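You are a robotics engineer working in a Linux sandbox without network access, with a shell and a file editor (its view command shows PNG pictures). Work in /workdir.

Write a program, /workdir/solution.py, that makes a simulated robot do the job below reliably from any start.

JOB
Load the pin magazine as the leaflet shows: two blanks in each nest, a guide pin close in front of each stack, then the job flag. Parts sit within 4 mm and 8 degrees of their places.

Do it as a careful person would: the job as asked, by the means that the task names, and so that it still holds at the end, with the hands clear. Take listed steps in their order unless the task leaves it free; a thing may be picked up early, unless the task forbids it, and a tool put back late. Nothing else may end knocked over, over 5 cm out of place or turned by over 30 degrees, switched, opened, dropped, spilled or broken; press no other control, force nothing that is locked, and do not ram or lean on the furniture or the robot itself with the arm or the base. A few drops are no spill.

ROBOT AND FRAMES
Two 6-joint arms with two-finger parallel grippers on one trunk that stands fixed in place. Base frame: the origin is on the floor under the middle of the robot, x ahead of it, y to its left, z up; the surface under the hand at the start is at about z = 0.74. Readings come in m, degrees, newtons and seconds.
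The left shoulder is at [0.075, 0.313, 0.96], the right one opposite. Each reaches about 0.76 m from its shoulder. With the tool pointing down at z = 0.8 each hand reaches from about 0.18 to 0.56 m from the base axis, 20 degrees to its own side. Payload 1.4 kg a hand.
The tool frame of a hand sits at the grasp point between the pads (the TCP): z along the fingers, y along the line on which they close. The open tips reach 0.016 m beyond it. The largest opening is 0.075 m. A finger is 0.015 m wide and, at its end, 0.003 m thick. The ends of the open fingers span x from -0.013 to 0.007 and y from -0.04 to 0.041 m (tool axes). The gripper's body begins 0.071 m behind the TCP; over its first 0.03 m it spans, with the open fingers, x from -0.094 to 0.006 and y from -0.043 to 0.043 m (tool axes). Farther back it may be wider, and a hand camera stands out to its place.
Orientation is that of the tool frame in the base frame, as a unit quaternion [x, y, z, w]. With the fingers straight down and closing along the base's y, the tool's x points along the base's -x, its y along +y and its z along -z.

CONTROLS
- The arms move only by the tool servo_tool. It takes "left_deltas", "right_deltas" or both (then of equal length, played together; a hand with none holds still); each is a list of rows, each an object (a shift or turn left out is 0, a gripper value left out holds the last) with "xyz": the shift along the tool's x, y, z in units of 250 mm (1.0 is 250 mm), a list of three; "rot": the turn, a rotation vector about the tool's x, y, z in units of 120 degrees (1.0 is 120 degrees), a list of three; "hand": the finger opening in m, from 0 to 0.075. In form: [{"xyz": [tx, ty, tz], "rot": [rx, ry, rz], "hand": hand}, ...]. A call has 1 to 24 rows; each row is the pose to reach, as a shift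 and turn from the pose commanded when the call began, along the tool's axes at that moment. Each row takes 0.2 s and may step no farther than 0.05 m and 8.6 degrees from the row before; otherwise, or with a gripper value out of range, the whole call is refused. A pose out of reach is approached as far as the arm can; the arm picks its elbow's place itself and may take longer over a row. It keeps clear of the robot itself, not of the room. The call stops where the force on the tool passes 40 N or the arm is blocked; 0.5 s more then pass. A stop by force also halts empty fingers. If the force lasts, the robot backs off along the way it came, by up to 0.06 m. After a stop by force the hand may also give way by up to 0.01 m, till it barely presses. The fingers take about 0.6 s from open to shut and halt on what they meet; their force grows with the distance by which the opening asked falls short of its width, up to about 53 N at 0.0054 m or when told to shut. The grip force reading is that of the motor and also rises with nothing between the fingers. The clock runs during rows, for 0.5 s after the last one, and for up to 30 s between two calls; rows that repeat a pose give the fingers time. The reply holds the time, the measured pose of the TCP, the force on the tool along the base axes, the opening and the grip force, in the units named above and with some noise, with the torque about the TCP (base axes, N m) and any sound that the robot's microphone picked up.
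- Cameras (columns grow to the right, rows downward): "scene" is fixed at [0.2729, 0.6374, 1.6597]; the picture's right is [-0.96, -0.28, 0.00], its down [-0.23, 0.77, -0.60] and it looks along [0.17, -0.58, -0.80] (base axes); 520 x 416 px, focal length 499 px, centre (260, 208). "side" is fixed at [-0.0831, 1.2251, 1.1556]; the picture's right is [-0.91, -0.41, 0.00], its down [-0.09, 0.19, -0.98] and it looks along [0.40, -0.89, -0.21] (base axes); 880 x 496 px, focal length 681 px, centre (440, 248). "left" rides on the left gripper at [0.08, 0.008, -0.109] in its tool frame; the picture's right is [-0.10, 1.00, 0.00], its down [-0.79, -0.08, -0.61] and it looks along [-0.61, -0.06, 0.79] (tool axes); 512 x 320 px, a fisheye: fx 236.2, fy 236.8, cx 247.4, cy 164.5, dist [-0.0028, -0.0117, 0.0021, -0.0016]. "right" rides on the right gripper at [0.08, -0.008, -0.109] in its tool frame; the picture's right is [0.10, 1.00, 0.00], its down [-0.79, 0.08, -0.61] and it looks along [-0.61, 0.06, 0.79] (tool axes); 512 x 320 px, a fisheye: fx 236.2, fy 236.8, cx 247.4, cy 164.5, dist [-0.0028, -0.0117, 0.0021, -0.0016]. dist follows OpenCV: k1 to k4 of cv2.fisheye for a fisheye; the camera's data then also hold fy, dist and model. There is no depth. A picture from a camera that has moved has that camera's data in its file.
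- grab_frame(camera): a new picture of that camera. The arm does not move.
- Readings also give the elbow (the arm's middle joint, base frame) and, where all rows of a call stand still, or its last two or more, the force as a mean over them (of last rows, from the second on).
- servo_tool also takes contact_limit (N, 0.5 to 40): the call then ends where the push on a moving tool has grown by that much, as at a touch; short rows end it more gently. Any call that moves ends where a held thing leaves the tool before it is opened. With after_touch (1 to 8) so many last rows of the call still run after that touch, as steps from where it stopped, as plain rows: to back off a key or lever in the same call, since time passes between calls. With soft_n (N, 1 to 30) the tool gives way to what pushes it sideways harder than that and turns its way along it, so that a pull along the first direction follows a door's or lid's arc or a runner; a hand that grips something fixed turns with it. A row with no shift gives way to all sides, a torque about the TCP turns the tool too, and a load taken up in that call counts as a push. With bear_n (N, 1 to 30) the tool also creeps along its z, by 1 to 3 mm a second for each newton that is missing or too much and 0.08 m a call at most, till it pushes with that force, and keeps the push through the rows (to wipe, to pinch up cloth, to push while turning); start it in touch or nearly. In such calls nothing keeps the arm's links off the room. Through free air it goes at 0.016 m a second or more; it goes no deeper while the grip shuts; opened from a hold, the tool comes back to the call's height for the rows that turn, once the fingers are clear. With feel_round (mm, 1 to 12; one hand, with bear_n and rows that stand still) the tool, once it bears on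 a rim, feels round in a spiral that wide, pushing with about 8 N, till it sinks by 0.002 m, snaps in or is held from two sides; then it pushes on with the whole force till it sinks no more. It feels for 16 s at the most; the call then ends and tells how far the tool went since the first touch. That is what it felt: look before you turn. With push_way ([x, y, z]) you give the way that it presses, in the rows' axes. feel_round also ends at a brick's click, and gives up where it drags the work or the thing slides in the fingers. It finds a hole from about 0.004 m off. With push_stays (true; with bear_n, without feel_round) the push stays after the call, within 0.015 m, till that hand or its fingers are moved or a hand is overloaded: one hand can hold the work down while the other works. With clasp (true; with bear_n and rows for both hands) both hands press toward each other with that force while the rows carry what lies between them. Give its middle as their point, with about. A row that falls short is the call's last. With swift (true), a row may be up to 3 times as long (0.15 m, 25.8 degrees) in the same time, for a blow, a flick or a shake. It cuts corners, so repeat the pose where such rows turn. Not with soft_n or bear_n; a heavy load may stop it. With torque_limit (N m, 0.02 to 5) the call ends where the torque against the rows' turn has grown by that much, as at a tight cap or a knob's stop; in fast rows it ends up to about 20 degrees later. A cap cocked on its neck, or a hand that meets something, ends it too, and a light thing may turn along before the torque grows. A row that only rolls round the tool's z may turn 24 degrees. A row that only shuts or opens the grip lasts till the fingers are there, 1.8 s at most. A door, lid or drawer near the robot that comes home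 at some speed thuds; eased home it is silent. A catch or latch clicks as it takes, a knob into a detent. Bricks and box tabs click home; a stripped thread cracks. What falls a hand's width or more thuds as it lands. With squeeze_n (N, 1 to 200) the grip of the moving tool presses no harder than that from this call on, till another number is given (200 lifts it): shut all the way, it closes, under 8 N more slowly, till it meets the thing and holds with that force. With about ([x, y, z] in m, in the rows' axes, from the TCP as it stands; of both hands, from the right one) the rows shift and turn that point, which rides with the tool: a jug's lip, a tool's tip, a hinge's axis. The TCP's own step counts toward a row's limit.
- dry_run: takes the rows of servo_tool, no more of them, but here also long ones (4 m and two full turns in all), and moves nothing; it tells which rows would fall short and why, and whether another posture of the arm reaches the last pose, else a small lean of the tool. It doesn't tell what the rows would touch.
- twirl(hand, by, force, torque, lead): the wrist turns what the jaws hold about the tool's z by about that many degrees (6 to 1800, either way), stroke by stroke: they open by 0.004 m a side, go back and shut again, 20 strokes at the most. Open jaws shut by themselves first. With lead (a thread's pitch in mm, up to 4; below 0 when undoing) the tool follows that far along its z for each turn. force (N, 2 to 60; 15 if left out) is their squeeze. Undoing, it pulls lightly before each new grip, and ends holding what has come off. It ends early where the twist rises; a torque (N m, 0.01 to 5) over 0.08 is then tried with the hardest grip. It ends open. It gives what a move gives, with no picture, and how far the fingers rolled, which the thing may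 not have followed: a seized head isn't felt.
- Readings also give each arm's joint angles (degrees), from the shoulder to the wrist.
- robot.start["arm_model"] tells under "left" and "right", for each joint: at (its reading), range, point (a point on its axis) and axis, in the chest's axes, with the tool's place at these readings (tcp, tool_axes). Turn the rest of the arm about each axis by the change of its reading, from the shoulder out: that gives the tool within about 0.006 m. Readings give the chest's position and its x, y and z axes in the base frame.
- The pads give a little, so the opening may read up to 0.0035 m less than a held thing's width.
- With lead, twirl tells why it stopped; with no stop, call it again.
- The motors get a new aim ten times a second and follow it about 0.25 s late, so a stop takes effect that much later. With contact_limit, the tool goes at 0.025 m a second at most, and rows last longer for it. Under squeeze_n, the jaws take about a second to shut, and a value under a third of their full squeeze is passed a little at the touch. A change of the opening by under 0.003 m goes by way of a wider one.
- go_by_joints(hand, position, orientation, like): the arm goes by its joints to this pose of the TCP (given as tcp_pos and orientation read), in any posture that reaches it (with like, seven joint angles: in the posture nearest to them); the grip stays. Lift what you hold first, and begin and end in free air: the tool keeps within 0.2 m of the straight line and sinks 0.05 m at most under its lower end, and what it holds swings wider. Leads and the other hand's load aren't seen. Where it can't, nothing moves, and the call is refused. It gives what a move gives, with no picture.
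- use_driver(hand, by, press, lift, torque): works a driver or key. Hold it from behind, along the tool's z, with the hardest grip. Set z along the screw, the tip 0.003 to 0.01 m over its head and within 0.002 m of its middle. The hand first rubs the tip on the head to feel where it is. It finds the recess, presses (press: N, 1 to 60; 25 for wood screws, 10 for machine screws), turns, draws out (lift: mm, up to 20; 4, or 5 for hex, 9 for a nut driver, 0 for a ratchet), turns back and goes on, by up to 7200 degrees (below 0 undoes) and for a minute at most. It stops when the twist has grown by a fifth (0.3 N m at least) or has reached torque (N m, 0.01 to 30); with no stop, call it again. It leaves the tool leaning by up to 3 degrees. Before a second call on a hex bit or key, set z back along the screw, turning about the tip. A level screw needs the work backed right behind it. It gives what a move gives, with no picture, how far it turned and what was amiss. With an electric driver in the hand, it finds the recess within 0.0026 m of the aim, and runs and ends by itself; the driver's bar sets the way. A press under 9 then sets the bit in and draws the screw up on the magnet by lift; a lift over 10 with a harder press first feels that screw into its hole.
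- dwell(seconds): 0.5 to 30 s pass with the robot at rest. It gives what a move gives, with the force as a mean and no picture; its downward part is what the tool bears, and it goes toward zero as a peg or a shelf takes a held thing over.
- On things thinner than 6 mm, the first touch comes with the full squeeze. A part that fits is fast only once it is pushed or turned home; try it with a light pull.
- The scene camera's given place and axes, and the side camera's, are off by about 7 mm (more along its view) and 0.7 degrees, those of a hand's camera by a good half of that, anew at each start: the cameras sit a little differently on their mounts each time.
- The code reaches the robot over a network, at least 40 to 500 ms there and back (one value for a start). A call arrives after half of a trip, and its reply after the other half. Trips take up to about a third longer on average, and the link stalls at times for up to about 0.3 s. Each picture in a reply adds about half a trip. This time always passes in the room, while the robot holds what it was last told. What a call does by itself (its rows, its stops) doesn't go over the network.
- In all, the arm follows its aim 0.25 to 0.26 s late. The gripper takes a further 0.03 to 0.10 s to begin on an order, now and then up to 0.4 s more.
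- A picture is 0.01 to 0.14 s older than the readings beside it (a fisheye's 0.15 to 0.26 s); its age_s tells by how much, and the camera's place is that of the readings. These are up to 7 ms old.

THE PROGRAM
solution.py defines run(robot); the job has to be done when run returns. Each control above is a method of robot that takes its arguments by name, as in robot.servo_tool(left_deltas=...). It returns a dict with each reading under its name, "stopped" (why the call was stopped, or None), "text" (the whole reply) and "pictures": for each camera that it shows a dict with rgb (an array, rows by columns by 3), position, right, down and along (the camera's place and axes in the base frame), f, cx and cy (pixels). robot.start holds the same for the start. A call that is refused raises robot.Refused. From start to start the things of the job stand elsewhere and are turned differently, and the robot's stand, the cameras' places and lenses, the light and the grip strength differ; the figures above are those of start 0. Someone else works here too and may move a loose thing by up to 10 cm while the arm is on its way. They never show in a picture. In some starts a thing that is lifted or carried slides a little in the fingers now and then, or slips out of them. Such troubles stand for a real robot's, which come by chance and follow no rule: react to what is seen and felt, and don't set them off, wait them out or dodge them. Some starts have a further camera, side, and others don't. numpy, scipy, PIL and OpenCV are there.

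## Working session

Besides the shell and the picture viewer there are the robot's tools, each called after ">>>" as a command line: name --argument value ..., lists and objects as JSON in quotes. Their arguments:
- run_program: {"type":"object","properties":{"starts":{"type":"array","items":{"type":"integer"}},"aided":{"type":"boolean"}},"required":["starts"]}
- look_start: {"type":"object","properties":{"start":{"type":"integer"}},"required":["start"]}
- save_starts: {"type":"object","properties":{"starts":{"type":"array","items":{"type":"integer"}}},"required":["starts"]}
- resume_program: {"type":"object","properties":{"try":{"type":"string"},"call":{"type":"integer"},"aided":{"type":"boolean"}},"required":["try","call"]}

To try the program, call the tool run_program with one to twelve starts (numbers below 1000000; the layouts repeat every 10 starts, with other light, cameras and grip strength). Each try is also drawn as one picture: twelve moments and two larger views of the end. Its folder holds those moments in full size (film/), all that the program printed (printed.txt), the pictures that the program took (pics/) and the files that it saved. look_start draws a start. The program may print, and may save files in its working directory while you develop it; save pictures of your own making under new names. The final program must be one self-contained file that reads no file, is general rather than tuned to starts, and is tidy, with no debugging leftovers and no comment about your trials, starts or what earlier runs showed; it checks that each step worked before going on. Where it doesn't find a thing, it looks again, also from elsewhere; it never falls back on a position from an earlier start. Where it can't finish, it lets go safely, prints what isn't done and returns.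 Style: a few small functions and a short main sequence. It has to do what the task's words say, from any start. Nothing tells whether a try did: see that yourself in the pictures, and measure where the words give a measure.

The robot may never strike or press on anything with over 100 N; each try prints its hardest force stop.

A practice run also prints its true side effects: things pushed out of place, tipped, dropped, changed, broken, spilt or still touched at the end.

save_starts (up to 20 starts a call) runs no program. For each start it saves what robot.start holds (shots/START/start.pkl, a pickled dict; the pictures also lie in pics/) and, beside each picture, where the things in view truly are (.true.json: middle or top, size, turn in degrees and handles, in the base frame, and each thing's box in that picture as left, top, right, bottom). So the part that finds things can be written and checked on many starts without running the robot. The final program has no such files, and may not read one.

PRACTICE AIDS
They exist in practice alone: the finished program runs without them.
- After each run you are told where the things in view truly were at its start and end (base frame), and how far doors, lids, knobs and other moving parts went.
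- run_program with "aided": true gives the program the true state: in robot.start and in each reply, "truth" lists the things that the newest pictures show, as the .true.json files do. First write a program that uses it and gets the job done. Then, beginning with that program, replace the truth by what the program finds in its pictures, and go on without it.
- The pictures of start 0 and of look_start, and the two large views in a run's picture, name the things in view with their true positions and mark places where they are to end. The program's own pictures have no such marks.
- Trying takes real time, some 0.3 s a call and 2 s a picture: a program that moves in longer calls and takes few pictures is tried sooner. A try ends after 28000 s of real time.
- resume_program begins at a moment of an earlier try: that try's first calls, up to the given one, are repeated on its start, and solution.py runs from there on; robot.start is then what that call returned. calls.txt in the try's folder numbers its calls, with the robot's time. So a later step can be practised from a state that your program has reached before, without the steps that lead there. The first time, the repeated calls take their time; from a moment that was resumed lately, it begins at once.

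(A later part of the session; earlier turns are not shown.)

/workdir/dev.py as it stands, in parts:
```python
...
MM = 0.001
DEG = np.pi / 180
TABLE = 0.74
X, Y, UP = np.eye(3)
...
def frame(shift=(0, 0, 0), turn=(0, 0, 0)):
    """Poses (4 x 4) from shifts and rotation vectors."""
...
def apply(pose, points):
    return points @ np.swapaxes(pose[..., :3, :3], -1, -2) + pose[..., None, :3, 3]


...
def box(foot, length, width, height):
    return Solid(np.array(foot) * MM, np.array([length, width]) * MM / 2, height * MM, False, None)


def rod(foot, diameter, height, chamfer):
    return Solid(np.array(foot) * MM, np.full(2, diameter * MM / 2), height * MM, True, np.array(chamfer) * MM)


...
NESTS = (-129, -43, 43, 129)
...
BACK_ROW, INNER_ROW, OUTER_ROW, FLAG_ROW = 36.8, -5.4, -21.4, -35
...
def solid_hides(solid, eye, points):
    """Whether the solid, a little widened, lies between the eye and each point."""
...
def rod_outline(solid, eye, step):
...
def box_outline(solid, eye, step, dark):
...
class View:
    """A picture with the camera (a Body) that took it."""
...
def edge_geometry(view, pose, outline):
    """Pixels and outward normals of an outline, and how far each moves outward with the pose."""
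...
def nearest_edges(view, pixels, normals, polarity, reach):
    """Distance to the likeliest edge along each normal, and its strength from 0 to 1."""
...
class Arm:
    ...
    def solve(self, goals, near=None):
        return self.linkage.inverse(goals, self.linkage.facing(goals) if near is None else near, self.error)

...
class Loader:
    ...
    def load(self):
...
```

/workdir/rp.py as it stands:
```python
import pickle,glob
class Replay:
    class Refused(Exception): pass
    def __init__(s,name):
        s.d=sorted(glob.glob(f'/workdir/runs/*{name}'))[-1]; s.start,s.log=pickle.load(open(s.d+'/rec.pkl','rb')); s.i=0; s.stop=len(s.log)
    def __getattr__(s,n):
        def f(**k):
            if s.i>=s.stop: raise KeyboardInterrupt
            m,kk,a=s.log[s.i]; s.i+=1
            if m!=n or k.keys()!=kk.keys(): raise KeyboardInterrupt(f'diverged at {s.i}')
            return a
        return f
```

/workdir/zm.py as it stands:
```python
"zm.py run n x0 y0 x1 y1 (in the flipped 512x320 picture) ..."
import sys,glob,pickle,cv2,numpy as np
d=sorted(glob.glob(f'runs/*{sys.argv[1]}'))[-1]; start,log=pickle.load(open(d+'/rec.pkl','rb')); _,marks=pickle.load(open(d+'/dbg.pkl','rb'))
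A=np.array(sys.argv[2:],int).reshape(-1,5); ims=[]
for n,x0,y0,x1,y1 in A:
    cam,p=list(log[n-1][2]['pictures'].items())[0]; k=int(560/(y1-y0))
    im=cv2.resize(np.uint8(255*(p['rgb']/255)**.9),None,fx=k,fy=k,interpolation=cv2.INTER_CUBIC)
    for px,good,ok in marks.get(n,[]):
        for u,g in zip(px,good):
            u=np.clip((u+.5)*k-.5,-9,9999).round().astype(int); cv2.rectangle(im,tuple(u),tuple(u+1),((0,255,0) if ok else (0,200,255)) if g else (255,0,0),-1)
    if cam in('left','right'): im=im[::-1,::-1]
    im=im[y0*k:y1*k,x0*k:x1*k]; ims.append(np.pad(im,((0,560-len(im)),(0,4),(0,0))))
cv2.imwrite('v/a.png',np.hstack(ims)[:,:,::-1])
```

>>> run_program --starts '[6,3,7,14]' --aided true

```text
start 6: the program ran to its end; ended at 648 s after 390 calls; force stops 0; side effects: none; picture: runs/011_start6/film.png
truly, at the start (base frame, m): pin magazine middle [0.498, 0.033, 0.789], turned -108.0 degrees; large blank middle [0.392, -0.203, 0.756], turned -80.0 degrees; large blank middle [0.696, -0.389, 0.756], turned -85.0 degrees; small blank middle [0.49, -0.256, 0.756], turned -63.0 degrees; small blank middle [0.648, -0.209, 0.756], turned -56.0 degrees; small blank middle [0.579, -0.198, 0.756], turned -77.0 degrees; small blank middle [0.378, -0.277, 0.756], turned 77.0 degrees; large blank middle [0.677, -0.304, 0.756], turned 27.0 degrees; large blank middle [0.588, -0.343, 0.756], turned 13.0 degrees; guide pin middle [0.52, 0.412, 0.792], turned -98.0 degrees; guide pin middle [0.514, 0.367, 0.792], turned -98.0 degrees; guide pin middle [0.507, 0.323, 0.792], turned -98.0 degrees; guide pin middle [0.57, 0.404, 0.792], turned -98.0 degrees; job flag middle [0.557, 0.315, 0.781], turned -98.0 degrees; pin rack middle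 [0.538, 0.363, 0.753], turned -98.0 degrees
truly, at the end (base frame, m): pin magazine middle [0.498, 0.033, 0.789], turned -108.0 degrees; large blank middle [0.548, 0.152, 0.78], turned -48.0 degrees; large blank middle [0.548, 0.152, 0.812], turned -82.0 degrees; small blank middle [0.503, -0.015, 0.78], turned -88.0 degrees; small blank middle [0.503, -0.015, 0.812], turned -83.0 degrees; small blank middle [0.529, 0.067, 0.812], turned -115.0 degrees; small blank middle [0.53, 0.067, 0.78], turned 119.0 degrees; large blank middle [0.469, -0.094, 0.812], turned -1.0 degrees; large blank middle [0.469, -0.093, 0.78], turned -8.0 degrees; guide pin middle [0.48, -0.007, 0.792], turned -128.0 degrees; guide pin middle [0.506, 0.075, 0.792], turned -126.0 degrees; guide pin middle [0.438, -0.084, 0.792], turned -117.0 degrees; guide pin middle [0.518, 0.162, 0.792], turned -127.0 degrees; job flag middle [0.465, 0.043, 0.781], turned -108.0 degrees

start 3: the program ran to its end; ended at 849 s after 467 calls; force stops 0; side effects: none; picture: runs/011_start3/film.png
truly, at the start (base frame, m): pin magazine middle [0.53, 0.138, 0.789], turned -8.0 degrees; large blank middle [0.42, 0.013, 0.756], turned -98.0 degrees; large blank middle [0.67, -0.292, 0.756], turned -72.0 degrees; small blank middle [0.437, -0.08, 0.756], turned 37.0 degrees; small blank middle [0.719, -0.105, 0.756], turned -70.0 degrees; small blank middle [0.639, -0.06, 0.756], turned -24.0 degrees; small blank middle [0.486, -0.289, 0.756], turned 41.0 degrees; large blank middle [0.705, -0.209, 0.756], turned 21.0 degrees; large blank middle [0.525, -0.116, 0.756], turned 17.0 degrees; guide pin middle [0.5, 0.541, 0.792], turned -102.0 degrees; guide pin middle [0.49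, 0.497, 0.792], turned -102.0 degrees; guide pin middle [0.481, 0.453, 0.792], turned -102.0 degrees; guide pin middle [0.549, 0.53, 0.792], turned -102.0 degrees; job flag middle [0.53, 0.442, 0.781], turned -102.0 degrees; pin rack middle [0.515, 0.492, 0.753], turned -102.0 degrees
truly, at the end (base frame, m): pin magazine middle [0.53, 0.138, 0.789], turned -8.0 degrees; large blank middle [0.658, 0.13, 0.78], turned -16.0 degrees; large blank middle [0.404, 0.167, 0.812], turned 11.0 degrees; small blank middle [0.491, 0.164, 0.812], turned 90.0 degrees; small blank middle [0.575, 0.152, 0.812], turned -6.0 degrees; small blank middle [0.49, 0.164, 0.78], turned 39.0 degrees; small blank middle [0.576, 0.151, 0.78], turned 114.0 degrees; large blank middle [0.658, 0.131, 0.812], turned 64.0 degrees; large blank middle [0.405, 0.166, 0.78], turned 79.0 degrees; guide pin middle [0.572, 0.127, 0.792], turned 142.0 degrees; guide pin middle [0.486, 0.139, 0.792], turned 138.0 degrees; guide pin middle [0.655, 0.099, 0.792], turned -133.0 degrees; guide pin middle [0.399, 0.135, 0.792], turned 134.0 degrees; job flag middle [0.525, 0.104, 0.781], turned -9.0 degrees

start 7: the program ran to its end; ended at 800 s after 484 calls; force stops 0; side effects: none; picture: runs/011_start7/film.png
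truly, at the start (base frame, m): pin magazine middle [0.494, 0.183, 0.789], turned 7.0 degrees; large blank middle [0.671, -0.02, 0.756], turned -95.0 degrees; large blank middle [0.616, -0.286, 0.756], turned -92.0 degrees; small blank middle [0.462, -0.12, 0.756], turned 166.0 degrees; small blank middle [0.602, -0.006, 0.756], turned -84.0 degrees; small blank middle [0.677, -0.102, 0.756], turned -38.0 degrees; small blank middle [0.537, -0.278, 0.756], turned -20.0 degrees; large blank middle [0.733, -0.232, 0.756], turned 37.0 degrees; large blank middle [0.624, -0.194, 0.756], turned 30.0 degrees; guide pin middle [0.504, 0.473, 0.792], turned -119.0 degrees; guide pin middle [0.482, 0.434, 0.792], turned -119.0 degrees; guide pin middle [0.46, 0.395, 0.792], turned -119.0 degrees; guide pin middle [0.548, 0.449, 0.792], turned -119.0 degrees; job flag middle [0.504, 0.37, 0.781], turned -119.0 degrees; pin rack middle [0.504, 0.422, 0.753], turned -119.0 degrees
truly, at the end (base frame, m): pin magazine middle [0.494, 0.184, 0.789], turned 7.0 degrees; large blank middle [0.618, 0.209, 0.78], turned -146.0 degrees; large blank middle [0.364, 0.179, 0.78], turned -4.0 degrees; small blank middle [0.449, 0.198, 0.812], turned -127.0 degrees; small blank middle [0.534, 0.209, 0.812], turned -27.0 degrees; small blank middle [0.449, 0.198, 0.78], turned 38.0 degrees; small blank middle [0.534, 0.209, 0.78], turned 68.0 degrees; large blank middle [0.619, 0.21, 0.812], turned 165.0 degrees; large blank middle [0.364, 0.179, 0.812], turned 117.0 degrees; guide pin middle [0.368, 0.146, 0.792], turned 135.0 degrees; guide pin middle [0.452, 0.173, 0.792], turned 136.0 degrees; guide pin middle [0.537, 0.184, 0.792], turned 148.0 degrees; guide pin middle [0.624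, 0.179, 0.792], turned 147.0 degrees; job flag middle [0.498, 0.149, 0.781], turned -172.0 degrees

start 14: the program ran to its end; ended at 32 s after 7 calls; force stops 0; side effects: none; picture: runs/011_start14/film.png
truly, at the start (base frame, m): pin magazine middle [0.531, -0.073, 0.789], turned -72.0 degrees; large blank middle [0.506, -0.316, 0.756], turned -86.0 degrees; large blank middle [0.696, -0.495, 0.756], turned -178.0 degrees; small blank middle [0.433, -0.359, 0.756], turned -63.0 degrees; small blank middle [0.717, -0.265, 0.756], turned -21.0 degrees; small blank middle [0.732, -0.188, 0.756], turned -44.0 degrees; small blank middle [0.523, -0.412, 0.756], turned -21.0 degrees; large blank middle [0.797, -0.378, 0.756], turned 13.0 degrees; large blank middle [0.687, -0.419, 0.756], turned 16.0 degrees; guide pin middle [0.466, 0.303, 0.792], turned -100.0 degrees; guide pin middle [0.458, 0.259, 0.792], turned -100.0 degrees; guide pin middle [0.45, 0.214, 0.792], turned -100.0 degrees; guide pin middle [0.515, 0.294, 0.792], turned -100.0 degrees; job flag middle [0.499, 0.205, 0.781], turned -100.0 degrees; pin rack middle [0.482, 0.254, 0.753], turned -100.0 degrees
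truly, at the end (base frame, m): pin magazine middle [0.531, -0.073, 0.789], turned -72.0 degrees; large blank middle [0.506, -0.316, 0.756], turned -86.0 degrees; large blank middle [0.696, -0.495, 0.756], turned -178.0 degrees; small blank middle [0.433, -0.359, 0.756], turned -63.0 degrees; small blank middle [0.717, -0.265, 0.756], turned -21.0 degrees; small blank middle [0.732, -0.188, 0.756], turned -44.0 degrees; small blank middle [0.523, -0.412, 0.756], turned -21.0 degrees; large blank middle [0.797, -0.378, 0.756], turned 13.0 degrees; large blank middle [0.687, -0.419, 0.756], turned 16.0 degrees; guide pin middle [0.466, 0.303, 0.792], turned -100.0 degrees; guide pin middle [0.458, 0.259, 0.792], turned -100.0 degrees; guide pin middle [0.45, 0.214, 0.792], turned -100.0 degrees; guide pin middle [0.515, 0.294, 0.792], turned -100.0 degrees; job flag middle [0.499, 0.205, 0.781], turned -100.0 degrees
 :3] @ sighted))
    ~~~~~~~~~~~~~^^^^^^^^^^^^^^^^^^^^^^^^^^^^^^^^^^^^^^^^^^^^^^^
  File "solution.py", line 883, in cross_to
    self.follow(self.solve(shifted(poses, -inward[:, None] * unit(out)), path)[1:])
    ~~~~~~~~~~~^^^^^^^^^^^^^^^^^^^^^^^^^^^^^^^^^^^^^^^^^^^^^^^^^^^^^^^^^^^^^^^^^^^^
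  File "solution.py", line 837, in follow
    self.send(aims[1:] + aims[-1:] * 2)
    ~~~~~~~~~^^^^^^^^^^^^^^^^^^^^^^^^^^
  File "solution.py", line 825, in send
    raise Setback(f"the {self.side} arm stopped: {reply['stopped'] or 'out of reach'}")
<run_path>.Setback: the left arm stopped: out of reach
```

```bash
cd /workdir; for d in $(ls -d runs/* | tail -4); do ls -la --time-style=full-iso $d | grep -E 'solution|rec.pkl' | awk '{printf "%s ", $7}'; echo $d; grep -E 'SETBACK|LOST|survey|cpu' $d/out.txt | cut -c1-200; done
```

```text
01:31:25.423852568 01:30:44.715717274 runs/011_start14
[5] survey 1
[7] cpu 11
01:48:59.931668089 01:30:43.956577499 runs/011_start3
[4] survey 0
[32] SETBACK the large blank is not where it was [ 519.6 -109.3  803.6]
[37] survey 0
[467] cpu 94
01:45:01.799678783 01:30:44.985638759 runs/011_start6
[4] survey 0
[279] SETBACK the fingers shut to 0 mm on a guide pin [499.3 318.5 857.7]
[390] cpu 91
01:48:46.511668691 01:30:43.755717317 runs/011_start7
[4] survey 0
[451] SETBACK the job flag is not where it was [503.9 369.5 849.9]
[456] survey 0
[484] cpu 114
```

```bash
cd /workdir && cat > lg.sh <<'E'
#!/bin/bash
# lg.sh run from to [see]
d=$(ls -d /workdir/runs/*$1 | tail -1)
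awk -v a=$2 -v b=$3 -v s=${4:-0} '/^      see/{p=$0;next} /^\[/{n=substr($1,2)+0} n>=a&&n<=b{if(s&&p)print p; print} {p=""}' $d/out.txt | sed 's/look //; s/ yaw [-0-9.]*//g; s/est-true/e/; s/true tilt/tt/; s/  */ /g; s/\[ /[/g; s/ \]/]/g' | cut -c1-${5:-200}
E
chmod +x lg.sh; ./lg.sh 011_start6 262 312 1 | head -44; ./lg.sh 011_start7 444 452 1; python ov.py 011_start6 266 312
```

```text
 see ma0.99/1.4/277 ra1.00/0.6/23 gu0.90/0.7/88 la0.84/0.4/57 la0.84/0.3/32 sm0.90/0.2/52 sm0.94/0.4/31 gu!0.69/0.7/16 gu0.75/0.8/16
[262] left est [-128. -31. 81.4] tilt 0.3 | e [-0.3 -0.1 -0.6] tt 0 F [0.3 -0.7 0.6]
 see (3.4) (0.6) ma0.97/1.1/270 ra1.00/0.5/25 gu0.88/0.4/88 la0.97/0.5/62 la0.89/0.3/35 sm0.96/0.1/54 sm0.94/0.2/34
[265] left est [-129.4 -22.3 73.6] tilt 0.3 | e [-1.1 0.4 -0.4] tt 1 F [-1.7 -0.5 -0.1]
 see ma0.98/1.2/273 ra1.00/0.6/26 gu0.92/0.5/83 la0.92/0.4/60 la0.92/0.3/38 sm0.94/0.4/54 sm0.94/0.3/34
[267] left est [-129.1 -20.1 67.2] tilt 0.5 | e [-0.2 0.7 0.2] tt 1 F [-1.8 -0.2 5.8]
 see ma0.97/0.9/221 gu0.98/0.4/51 la0.89/0.6/65 la0.91/0.3/33 sm0.94/0.2/52 sm0.97/0.2/30 sm0.94/0.2/34
[270] left est [-129.2 -21.4 52.1] tilt 0.0 | e [-0.3 -0.5 0.1] tt 0 F [-0.6 -0.9 -1.9]
[270] MOVE the guide pin of nest 4 left 1.3 pitch 45 spin 0 tip [-0.6 0. 76.4] off [0. 0. 6.]
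 see ma0.95/2.1/110 ra1.00/0.8/51 gu!0.63/1.1/75 gu!0.72/3.1/64 gu0.63/1.1/75 gu0.95/0.8/56 jo!0.69/0.4/26 jo0.92/1.0/25 gu0.98/0.5/51 la0.93/0.4/44 gu!0.62/0.5/47 gu!0.68/0.5/47 gu0.62/0.5/47
[273] left est [-278.8 -80.4 67.8] tilt 0.4 | e [-0.2 0.6 15.8] tt 0 F [2. 0.6 0.]
 see ma0.95/1.2/108 ra1.00/1.0/50 gu!0.60/1.0/75 gu!0.73/3.1/64 gu0.61/1.0/75 gu0.95/0.7/56 jo0.88/0.4/17 gu0.96/0.5/51 la0.94/0.4/35 gu!0.60/0.2/47 gu!0.68/0.3/47
[275] left est [-278.7 -80.4 67.8] tilt 0.3 | e [-0.1 0.7 15.8] tt 0 F [-3.2 0.2 0.]
 see (2.2) (1.7) (0.9) ma0.96/0.8/120 ra1.00/0.7/90 gu!0.63/0.5/83 gu!0.71/1.1/79 gu0.61/0.5/83 gu0.95/0.6/61 jo0.85/0.3/20 gu0.89/0.6/56 la1.00/0.5/33 gu!0.55/0.5/49 gu!0.59/0.8/51
[278] left est [-278.7 -80.4 67.8] tilt 0.3 | e [-0.1 0.7 15.8] tt 0 F [0.9 -0.8 -1.1]
[279] closed 0.0 [0.1 -0.1 -1.5]
[279] SETBACK the fingers shut to 0 mm on a guide pin [499.3 318.5 857.7]
[280] MOVE the guide pin of nest 4 left 1.3 pitch 45 spin 0 tip [-0.6 0. 76.4] off [0. 0. 6.]
 see ma0.96/1.2/110 ra1.00/0.7/51 gu!0.61/0.4/77 gu!0.71/3.3/62 gu0.62/0.4/77 gu0.93/0.5/56 jo0.88/0.2/17 gu0.96/0.5/51 la0.95/0.5/37 gu!0.66/0.4/47 gu!0.68/0.3/47 gu0.68/0.4/47
[284] left est [-278.8 -80.4 67.8] tilt 0.2 | e [-0.2 0.6 15.8] tt 0 F [1.5 0.8 -0.4]
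 see ma0.95/0.8/111 ra1.00/0.5/50 gu!0.71/0.5/75 gu0.89/3.4/62 gu0.93/0.5/56 jo0.90/0.3/20 gu0.96/0.4/51 la0.95/0.6/37 gu!0.62/0.6/47 gu!0.68/0.4/47 gu!0.60/0.5/47
[286] left est [-277.6 -84.5 56.1] tilt 5.6 | e [1. -3.5 4.1] tt 0 F [-0.6 -0.3 -2.4]
 see (11.1) (2.8) (1.2) ma0.94/1.1/119 ra1.00/0.5/108 gu!0.64/2.2/67 gu!0.77/1.0/69 gu0.64/2.2/67 gu0.97/0.3/65 jo!0.76/0.5/21 jo0.84/0.5/19 gu0.95/0.4/56 la0.90/0.4/40 gu!0.61/0.6/49 gu!0.66/0.8/47 g
[289] left est [-278.6 -81. 52.1] tilt 1.1 | e [-0. 0.1 0.1] tt 0 F [-0.5 0.2 1.8]
 see (8.5) (1.8) (0.6) ma0.93/1.2/120 ra1.00/0.6/123 gu0.81/0.7/67 gu0.95/0.5/65 jo0.85/0.4/20 gu0.97/0.5/58 la0.97/0.4/33 gu!0.59/0.4/49 gu0.96/1.6/47
[292] left est [-278.7 -80.8 52.] tilt 1.0 | e [-0.1 0.3 0.] tt 0 F [-0.5 -0.1 -0.2]
[293] closed 0.0109 [-1.1 -0.1 -0.1]
 see ma0.96/1.7/137 gu0.90/1.4/88 la0.94/0.4/34 sm0.97/0.4/36 sm0.90/0.6/30
[297] left est [128.4 -31.8 168.2] tilt 0.6 | e [-1.6 -0.4 0.2] tt 2 F [-2.2 3.9 -1.4]
 see ma0.95/2.1/234 gu0.81/0.6/88 la0.90/0.7/59 la0.97/0.2/33 sm0.94/0.5/54 sm0.97/0.6/32 sm0.94/0.4/36
[299] left est [131.7 -27.9 82.4] tilt 0.7 | e [-0.3 -0.3 -0.6] tt 1 F [-0.4 0.2 -0.3]
 see (2.1) (2.7) (1.4) (1.9) (1.7) (1.0) (1.2) (0.4) ma0.95/1.4/243 gu0.93/0.4/88 la0.95/0.8/60 la0.83/0.5/36 sm0.95/0.4/57 sm1.00/0.3/34 sm0.92/0.4/38
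[308] left est [128.6 -21.3 72.4] tilt 0.3 | e [0. -1.1 -0.6] tt 1 F [1.1 -1.6 -1.6]
 see ma0.94/1.1/255 gu0.87/0.7/77 la0.91/0.4/57 la0.95/0.3/37 sm0.91/0.3/58 sm1.00/0.3/35 sm0.97/0.6/39
[310] left est [128.9 -21. 60.9] tilt 0.2 | e [-0.7 -1.1 -0.1] tt 0 F [-0.6 0. 1.]
 see ma!0.73/1.9/347 ma0.74/1.9/347 gu1.00/0.6/15 sm0.94/0.7/33 la!0.71/1.2/56 la!0.70/0.6/57 la0.75/1.2/56 sm!0.72/1.3/57 sm0.93/0.8/42 sm1.00/1.1/18
[445] left est [42.2 -5.7 52.] tilt 1.1 | e [-0.5 -0.5 -0.] tt 0 F [-1.6 0.4 -1.1]
[445] MOVE the job flag left 2.1 pitch 24 spin 90 tip [3. -0. 44.7] off [0. 0. 0.]
 see ma0.87/2.5/149 ra1.00/2.5/88 jo!0.43/0.5/35 jo!0.69/1.0/35 la1.00/0.4/16
[449] left est [35.7 184.4 39.8] tilt 1.9 | e [3.1 1. -1.2] tt 0 F [3.3 0.9 -0.4]
 see ma0.90/1.8/167 ra1.00/2.4/105 jo!0.41/0.4/41 jo!0.68/1.2/41
[451] left est [35.6 184.3 39.8] tilt 1.9 | e [3.1 0.9 -1.2] tt 0 F [0.4 -1. 1.6]
[451] SETBACK the job flag is not where it was [503.9 369.5 849.9]
```

View /workdir/v/a.png

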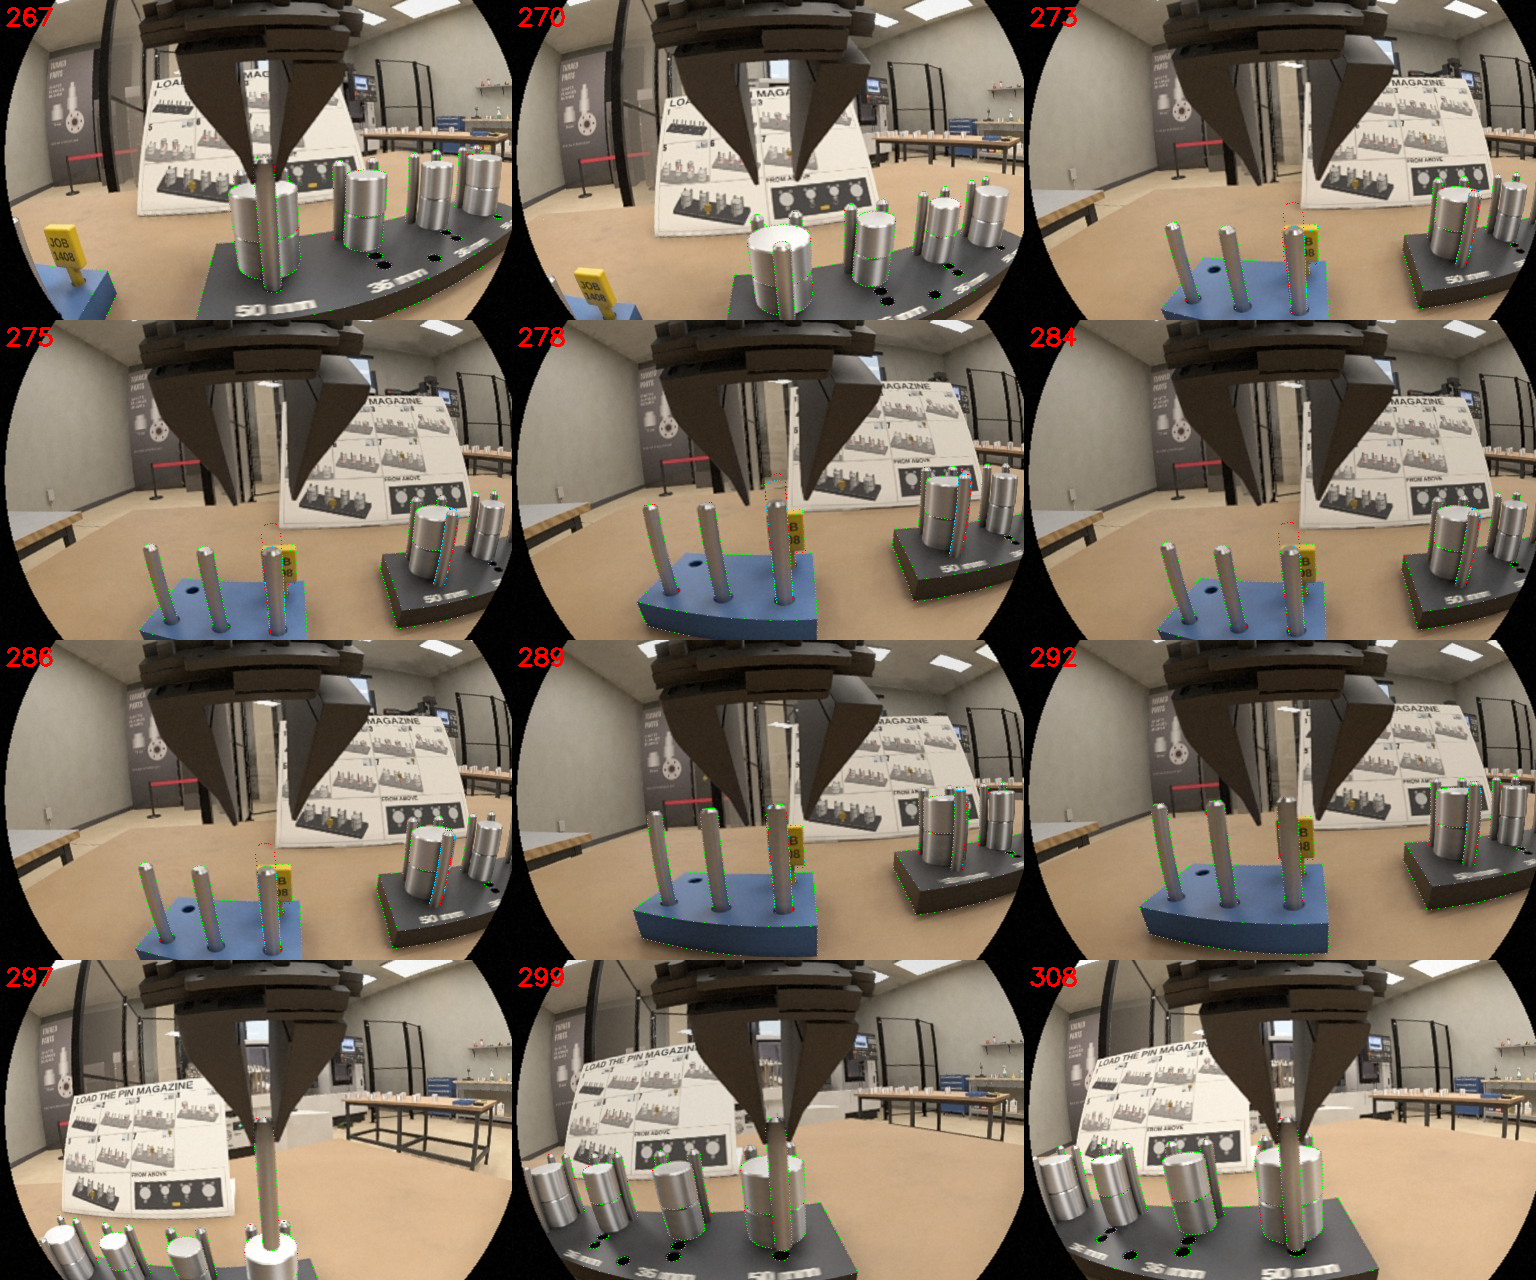

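```bash
cd /workdir && for r in 6 3 7; do ./lg.sh 011_start$r 240 999 | awk '/MOVE|cpu/{if(m~/pin|flag/)print substr(m,1,60)"\n  "a"\n  "b; m=$0; next} {a=b;b=c;c=$0}'; done | cut -c1-110 | grep -v SETBACK | head -50; python zm.py 011_start7 451 200 190 320 320 468 200 130 330 290
```

```text
[244] MOVE the guide pin of nest 1 left 1.3 pitch 45 spin 0 
  [265] left est [-129.4 -22.3 73.6] tilt 0.3 | e [-1.1 0.4 -0.4] tt 1 F [-1.7 -0.5 -0.1]
  [267] left est [-129.1 -20.1 67.2] tilt 0.5 | e [-0.2 0.7 0.2] tt 1 F [-1.8 -0.2 5.8]
[270] MOVE the guide pin of nest 4 left 1.3 pitch 45 spin 0 
  [278] left est [-278.7 -80.4 67.8] tilt 0.3 | e [-0.1 0.7 15.8] tt 0 F [0.9 -0.8 -1.1]
  [279] closed 0.0 [0.1 -0.1 -1.5]
[280] MOVE the guide pin of nest 4 left 1.3 pitch 45 spin 0 
  [308] left est [128.6 -21.3 72.4] tilt 0.3 | e [0. -1.1 -0.6] tt 1 F [1.1 -1.6 -1.6]
  [310] left est [128.9 -21. 60.9] tilt 0.2 | e [-0.7 -1.1 -0.1] tt 0 F [-0.6 0. 1.]
[313] MOVE the guide pin of nest 2 left 1.3 pitch 45 spin 0 
  [335] left est [-43.6 -5.3 74.6] tilt 0.2 | e [-0.5 1.3 -0.4] tt 0 F [0.5 -0.9 -0.2]
  [337] left est [-43.4 -4.6 58.8] tilt 0.1 | e [-1. 0.7 -1.2] tt 0 F [0.5 -0.5 1.]
[340] MOVE the guide pin of nest 3 left 1.4 pitch 45 spin 0 
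  [359] left est [42.6 -5.5 74.3] tilt 0.4 | e [-0.3 0.5 -0.7] tt 1 F [1.5 -1.2 -0.9]
  [361] left est [42.8 -4.4 59.8] tilt 0.2 | e [-0.8 0.3 -1.2] tt 0 F [1.2 0. 0.8]
[364] MOVE the job flag left 0.0 pitch 35 spin -90 tip [-0. 
  [382] left est [-0. -35.6 63.6] tilt 0.4 | e [-0.4 1. -1.4] tt 1 F [0.5 -0.4 -0.8]
  [384] left est [0.2 -33.7 43.6] tilt 0.4 | e [-0.8 1.8 -1.4] tt 1 F [-0.4 -0.2 2.]
[250] MOVE the upper blank of nest 3 right 3.4 pitch 52 spin
  [271] right est [44.2 -3.1 88.2] tilt 7.0 | e [0.4 -0.2 0.2] tt 7 F [-0.2 0.3 0.1]
  [274] right est [42.5 15.3 75.] tilt 7.7 | e [0.2 0.3 -0.] tt 8 F [-4. -3.2 0.]
[279] MOVE the guide pin of nest 1 left 1.6 pitch 35 spin -1
  [301] left est [-128.6 -22.5 74.7] tilt 0.0 | e [-0.2 -2.4 -1.3] tt 2 F [-1. -0.1 1.]
  [303] left est [-129.2 -22.8 63.7] tilt 0.1 | e [0.3 -2.6 -1.3] tt 2 F [0.3 -0.4 1.8]
[306] MOVE the guide pin of nest 4 left 5.2 pitch 61 spin -8
  [337] left est [128.8 -22.8 74.4] tilt 0.3 | e [2.3 0.8 -1.6] tt 0 F [-0.5 -0.2 -1.]
  [339] left est [130.7 -21.3 63.9] tilt 0.7 | e [2.5 0.1 -1.1] tt 1 F [0.4 -1.9 0.8]
[342] MOVE the guide pin of nest 2 left 1.6 pitch 35 spin -1
  [367] left est [-43.2 -6. 73.6] tilt 0.4 | e [-0.4 -2. -0.4] tt 1 F [0.6 -0.3 -2.8]
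  [369] left est [-40.3 -6.3 69.2] tilt 1.0 | e [-0.6 -1.7 -0.8] tt 2 F [-2.8 0.3 3.2]
[372] MOVE the guide pin of nest 3 left 1.8 pitch 35 spin -1
  [413] left est [43.6 -6.4 73.3] tilt 1.3 | e [0.4 -1.3 -0.7] tt 0 F [4.2 -0.2 -1.5]
  [415] left est [42.9 -6.4 59.7] tilt 0.4 | e [-0.3 -1.4 -0.3] tt 1 F [2.5 -1.9 -1.6]
[418] MOVE the job flag left 1.3 pitch 12 spin -90 tip [-0. 
  [459] left est [1. -34.7 62.8] tilt 1.2 | e [-0.2 2.5 -3.2] tt 1 F [0.8 -0.6 0.]
  [461] left est [0.2 -33.5 41.7] tilt 0.3 | e [0.2 1.9 -3.3] tt 1 F [0.5 0. 1.6]
[243] MOVE the upper blank of nest 4 left 5.3 pitch 45 spin 
  [267] left est [132. -4.1 79.8] tilt 7.8 | e [0.5 -0. 0.8] tt 8 F [2.8 -1.7 -2.5]
  [270] left est [128.8 -0.3 77.4] tilt 7.7 | e [0.9 0.2 0.4] tt 8 F [-1.7 1.2 -2.]
[275] MOVE the upper blank of nest 2 right 1.2 pitch 52 spin
  [292] right est [-42.3 0.2 86.3] tilt 0.3 | e [0.1 1. -0.7] tt 0 F [1.2 1. 0.4]
  [298] right est [-42.6 17.8 74.5] tilt 0.7 | e [-0.3 1.5 -0.5] tt 1 F [-1.5 -1.2 -1.]
[303] MOVE the upper blank of nest 3 right 3.9 pitch 57 spin
  [318] right est [45.6 -4.6 88.6] tilt 6.9 | e [-0.2 0. -0.4] tt 7 F [1. 0.7 0.]
  [323] right est [43.1 15.6 76.9] tilt 7.8 | e [0.9 -0.4 -0.1] tt 8 F [-4.1 -3.5 0.7]
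[328] MOVE the guide pin of nest 1 left 1.4 pitch 35 spin -1
  [349] left est [-128.5 -22.3 73.6] tilt 0.5 | e [-0. -1.8 -2.4] tt 1 F [0.1 -0.3 0.]
  [351] left est [-128.5 -22.8 59.] tilt 0.1 | e [-0.1 -2.3 -2.] tt 1 F [0.5 -1.5 1.]
[354] MOVE the guide pin of nest 4 left 3.0 pitch 57 spin -1
  [381] left est [129.5 -22.4 74.7] tilt 0.8 | e [0.2 -0.4 0.7] tt 2 F [-1.4 -0.1 -1.1]Traceback (most recent call last):
  File "/workdir/zm.py", line 6, in <module>
    cam,p=list(log[n-1][2]['pictures'].items())[0]; k=int(560/(y1-y0))
          ~~~~~~~~~~~~~~~~~~~~~~~~~~~~~~~~~~~~~^^^
IndexError: list index out of range
```

View /workdir/v/a.png

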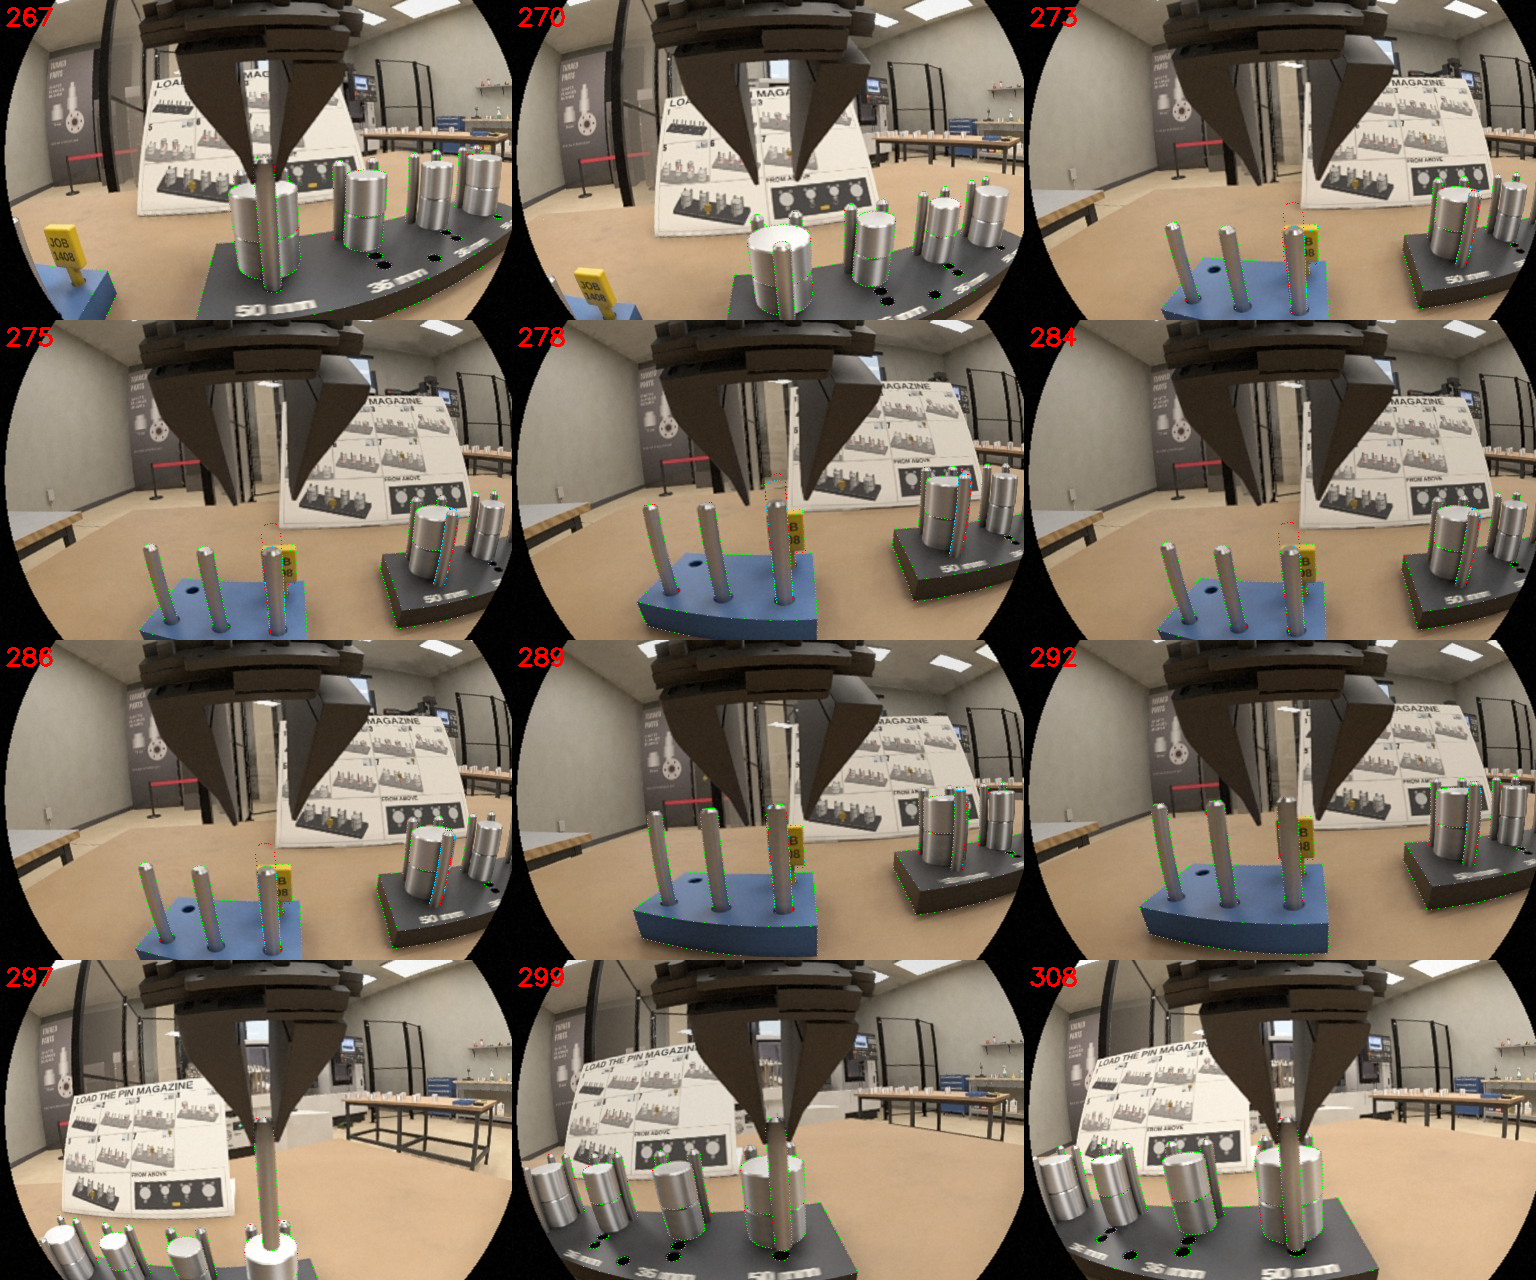

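```bash
cd /workdir && sed -i 's/^    cam,p=list/    while log[n-1][0]!="grab_frame": n+=1\n    cam,p=list/' zm.py && python zm.py 011_start7 451 225 190 305 320 472 220 140 310 280 && cp v/a.png v/b.png && python zm.py 011_start6 299 245 145 285 190 299 245 260 285 305 376 220 130 310 270 && python -c "
import cv2,numpy as np
cv2.imwrite('v/a.png',np.hstack([cv2.imread('v/a.png'),cv2.imread('v/b.png')]))"
```

```text
(no output)
```

View /workdir/v/a.png

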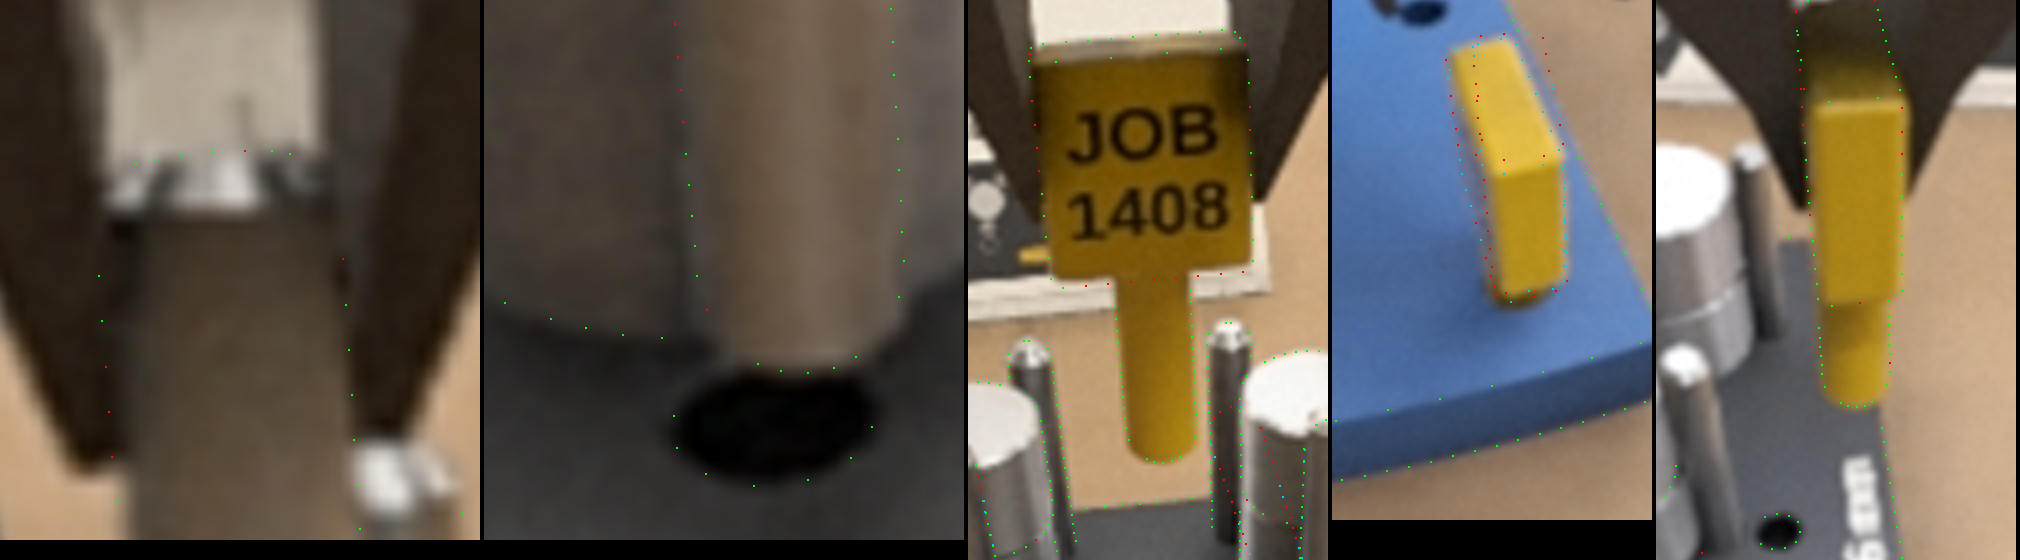

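```bash
cd /workdir && grep -h closed runs/011_start{3,6,7}/out.txt | awk '{printf "%s ",$3}'; echo; cat > tf3.py <<'E'
from dev import *
from rp import *
import sys
np.set_printoptions(precision=2,suppress=True,linewidth=200)
def mk(name,p):
    if name=='guide pin': return [rod((0,0,0),12+p[0],92,(2+p[1],3+p[2]))]
    if name=='job flag': return [rod((0,0,0),12+p[0],38,(2+p[1],3+p[2])),box((0,0,38+p[3]),30+p[4],10+p[5],32-p[3]+p[6])]
    return [rod((0,0,0),(50 if 'large' in name else 36)+p[0],32,(1.2+p[1],1.2+p[2]))]
def outl(so,eye):
    o=[rod_outline(s,eye,1.5e-3) if s.is_round else box_outline(s,eye,2e-3,0) for s in so]
    if len(o)>1: o=[o[0][~solid_hides(so[1],eye,o[0][:,:3])],o[1][~solid_hides(so[0],eye,o[1][:,:3]-[0,0,.002])]]
    return np.vstack(o)
D={}
for run_ in sys.argv[1:]:
    r=Replay(run_); S={}
    for n,name,T,share,ok,k in pickle.load(open(r.d+'/seen.pkl','rb')):
        if ok: S.setdefault(n,[]).append((name,T,k))
    tr=[a['truth'] for _,_,a in r.log if a.get('truth')]; m=[t for T in tr for t in T if 'maga' in t['name']][-1]
    M=frame([*m['centre'][:2],TABLE],m['yaw']*DEG*UP); want=np.array([(x,OUTER_ROW if abs(x)>99 else INNER_ROW,52) for x in NESTS])*MM
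    P=apply(inv(M),np.unique([t['centre'] for T in tr[-4:] for t in T if t['name']=='guide pin'],axis=0)); W=want[norm(P[:,None]-want,axis=2).argmin(1)]; e=P-W
    a,b=np.polyfit(W[:,0],e[:,1],1); M=M@frame([e[:,0].mean(),b,0],a*UP); print(run_,len(P),e[:,0].mean()*1e3,b*1e3,a/DEG)
    for n,L in S.items():
        mg=[T for name,T,k in L if name=='magazine' and k>180]; a=r.log[n-1][2]; cam,pic=list(a['pictures'].items())[0]
        if not mg or cam in('scene','side'): continue
        v=View(pic,None)
        for name,T,k in L:
            C=[t['centre'] for t in a['truth'] if t['name']==name]
            if not C or k<55 or norm(T[:3,3])>.22 or abs(T[0,3])>.03: continue
            h={'guide pin':.046,'job flag':.035}.get(name,.016); C=apply(inv(T)@mg[-1]@inv(M),np.array(C))-h*UP; c=C[norm(C,axis=1).argmin()]
            if norm(c)>.006: continue
            eye=inv(T)[:3,3]; o=outl(mk(name,np.zeros(7)),eye); px,nn,rows=edge_geometry(v,T,o); g,w=nearest_edges(v,px,nn,o[:,9],3); F=[]
            for j in range(7):
                o2=outl(mk(name,np.eye(7)[j]*1e-3),eye); F.append(((o2-o)[:,:3]*rows[:,:3]).sum(1)*1e3 if o2.shape==o.shape else None)
            if any(f is None or abs(f).max()>9 for f in F): continue
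            J=np.hstack([np.eye(3),-np.cross(np.eye(3),h*UP)])*1e3
            D.setdefault(name,[]).append([np.vstack([rows,J]),np.vstack([np.array(F).T,np.zeros((3,7))]),np.r_[g,c*1e3],np.r_[w,20,20,20],np.zeros(len(g)+3),T[:3,:3]@c*1e3])
for name,d in D.items():
    for it in range(12):
        H=np.eye(7)*3; b=np.zeros(7); K=[]
        for J,F,g,w,r,_ in d:
            W=w/(1+(r/.9)**2)**2; W[-3:]=20; P=np.linalg.solve((J.T*W)@J+10*np.eye(6),J.T*W); Fr=F-J@P@F; gr=g-J@P@g; H+=(Fr.T*W)@Fr; b+=(Fr.T*W)@gr; K.append((Fr,gr))
        x=np.linalg.solve(H,b)
        for e,(Fr,gr) in zip(d,K): e[4]=gr-Fr@x
    print(name,len(d),x,'true-est cam',np.mean([e[5] for e in d],0),np.std([e[5] for e in d],0),'resid',np.mean([e[4][-3:] for e in d],0))
E
python tf3.py 011_start6 011_start3 011_start7
```

```text
0.0493 0.0493 0.0349 0.0351 0.0493 0.049 0.0351 0.035 0.0106 0.0109 0.0106 0.0106 0.0291 0.0492 0.0492 0.035 0.035 0.0488 0.0492 0.035 0.035 0.0109 0.0 0.0109 0.0109 0.0109 0.029 0.0491 0.0491 0.0347 0.0347 0.0491 0.0491 0.0491 0.0347 0.0347 0.0109 0.0109 0.0109 0.0105 0.0109 
011_start6 4 0.5340146226538306 0.43023406599824054 0.027508773239648673
011_start3 4 -0.17128582500226808 0.2481689044394374 0.0014430522295013398
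011_start7 4 -0.4045534464177797 -0.15170972641428876 0.34814026610336235
large blank 72 [-0.07  0.11  0.02  0.    0.    0.    0.  ] true-est cam [-0.08 -0.06 -0.49] [0.67 0.51 0.69] resid [-0.03 -0.08 -0.1 ]
small blank 63 [-0.18  0.35  0.02  0.    0.    0.    0.  ] true-est cam [-0.14  0.06 -0.79] [0.78 0.62 1.16] resid [-0.02 -0.08 -0.09]
guide pin 19 [-0.15  0.76 -0.05  0.    0.    0.    0.  ] true-est cam [-0.04  0.67 -0.81] [0.38 0.68 0.96] resid [-0.05 -0.1   0.05]
```

```bash
cd /workdir && sed -i 's/eye,2e-3,0/eye,2.07e-3,0/; s/eye,1.5e-3/eye,1.53e-3/; s/k<55/k<35/' tf3.py && python tf3.py 011_start6 011_start3 011_start7 | tail -4; ./lg.sh 011_start14 0 7 1 330 | head -5; python ov.py 011_start14 3 5
```

```text
large blank 85 [-0.04  0.1  -0.03  0.    0.    0.    0.  ] true-est cam [-0.07  0.   -0.43] [0.63 0.56 0.71] resid [-0.02 -0.07 -0.08]
small blank 95 [-0.18  0.18 -0.11  0.    0.    0.    0.  ] true-est cam [ 0.03  0.06 -0.58] [0.68 0.51 1.01] resid [-0.03 -0.02 -0.07]
guide pin 27 [-0.19  0.81 -0.08  0.    0.    0.    0.  ] true-est cam [ 0.13  0.7  -1.  ] [0.45 0.74 0.96] resid [-0.03  0.01  0.04]
job flag 17 [-0.   -0.2  -0.31 -1.44 -0.72  0.67 -0.66] true-est cam [-0.18  1.11 -2.24] [0.26 0.57 1.57] resid [0.1  0.02 0.02]
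 see ma!0.41/0.8/358 ma!0.50/2.0/387 ma!0.29/3.6/369 ma!0.31/3.5/364 ra0.76/0.3/70 la0.95/0.1/37 sm0.90/0.3/30 sm0.90/0.2/30 sm0.90/0.1/30 la0.95/0.2/37 sm0.87/0.3/30 la!0.73/0.5/37 la0.92/0.3/37 la!0.24/0.9/37 la!0.46/1.4/37 la!0.22/0.8/37 la!0.24/1.0/37 ra0.84/0.7/70 la!0.61/0.3/33 sm!0.40/1.0/30 la0.97/1.4/37 sm0.87/0.4/30 la
[5] survey 1
[7] REPLY {'left hand out of reach, approached as far as the arm can': "row 13 (row 13: the arm would meet the robot's body; short by 0.021 m and 5.0 degrees)"}
Traceback (most recent call last):
 File "solution.py", line 1256, in run
```

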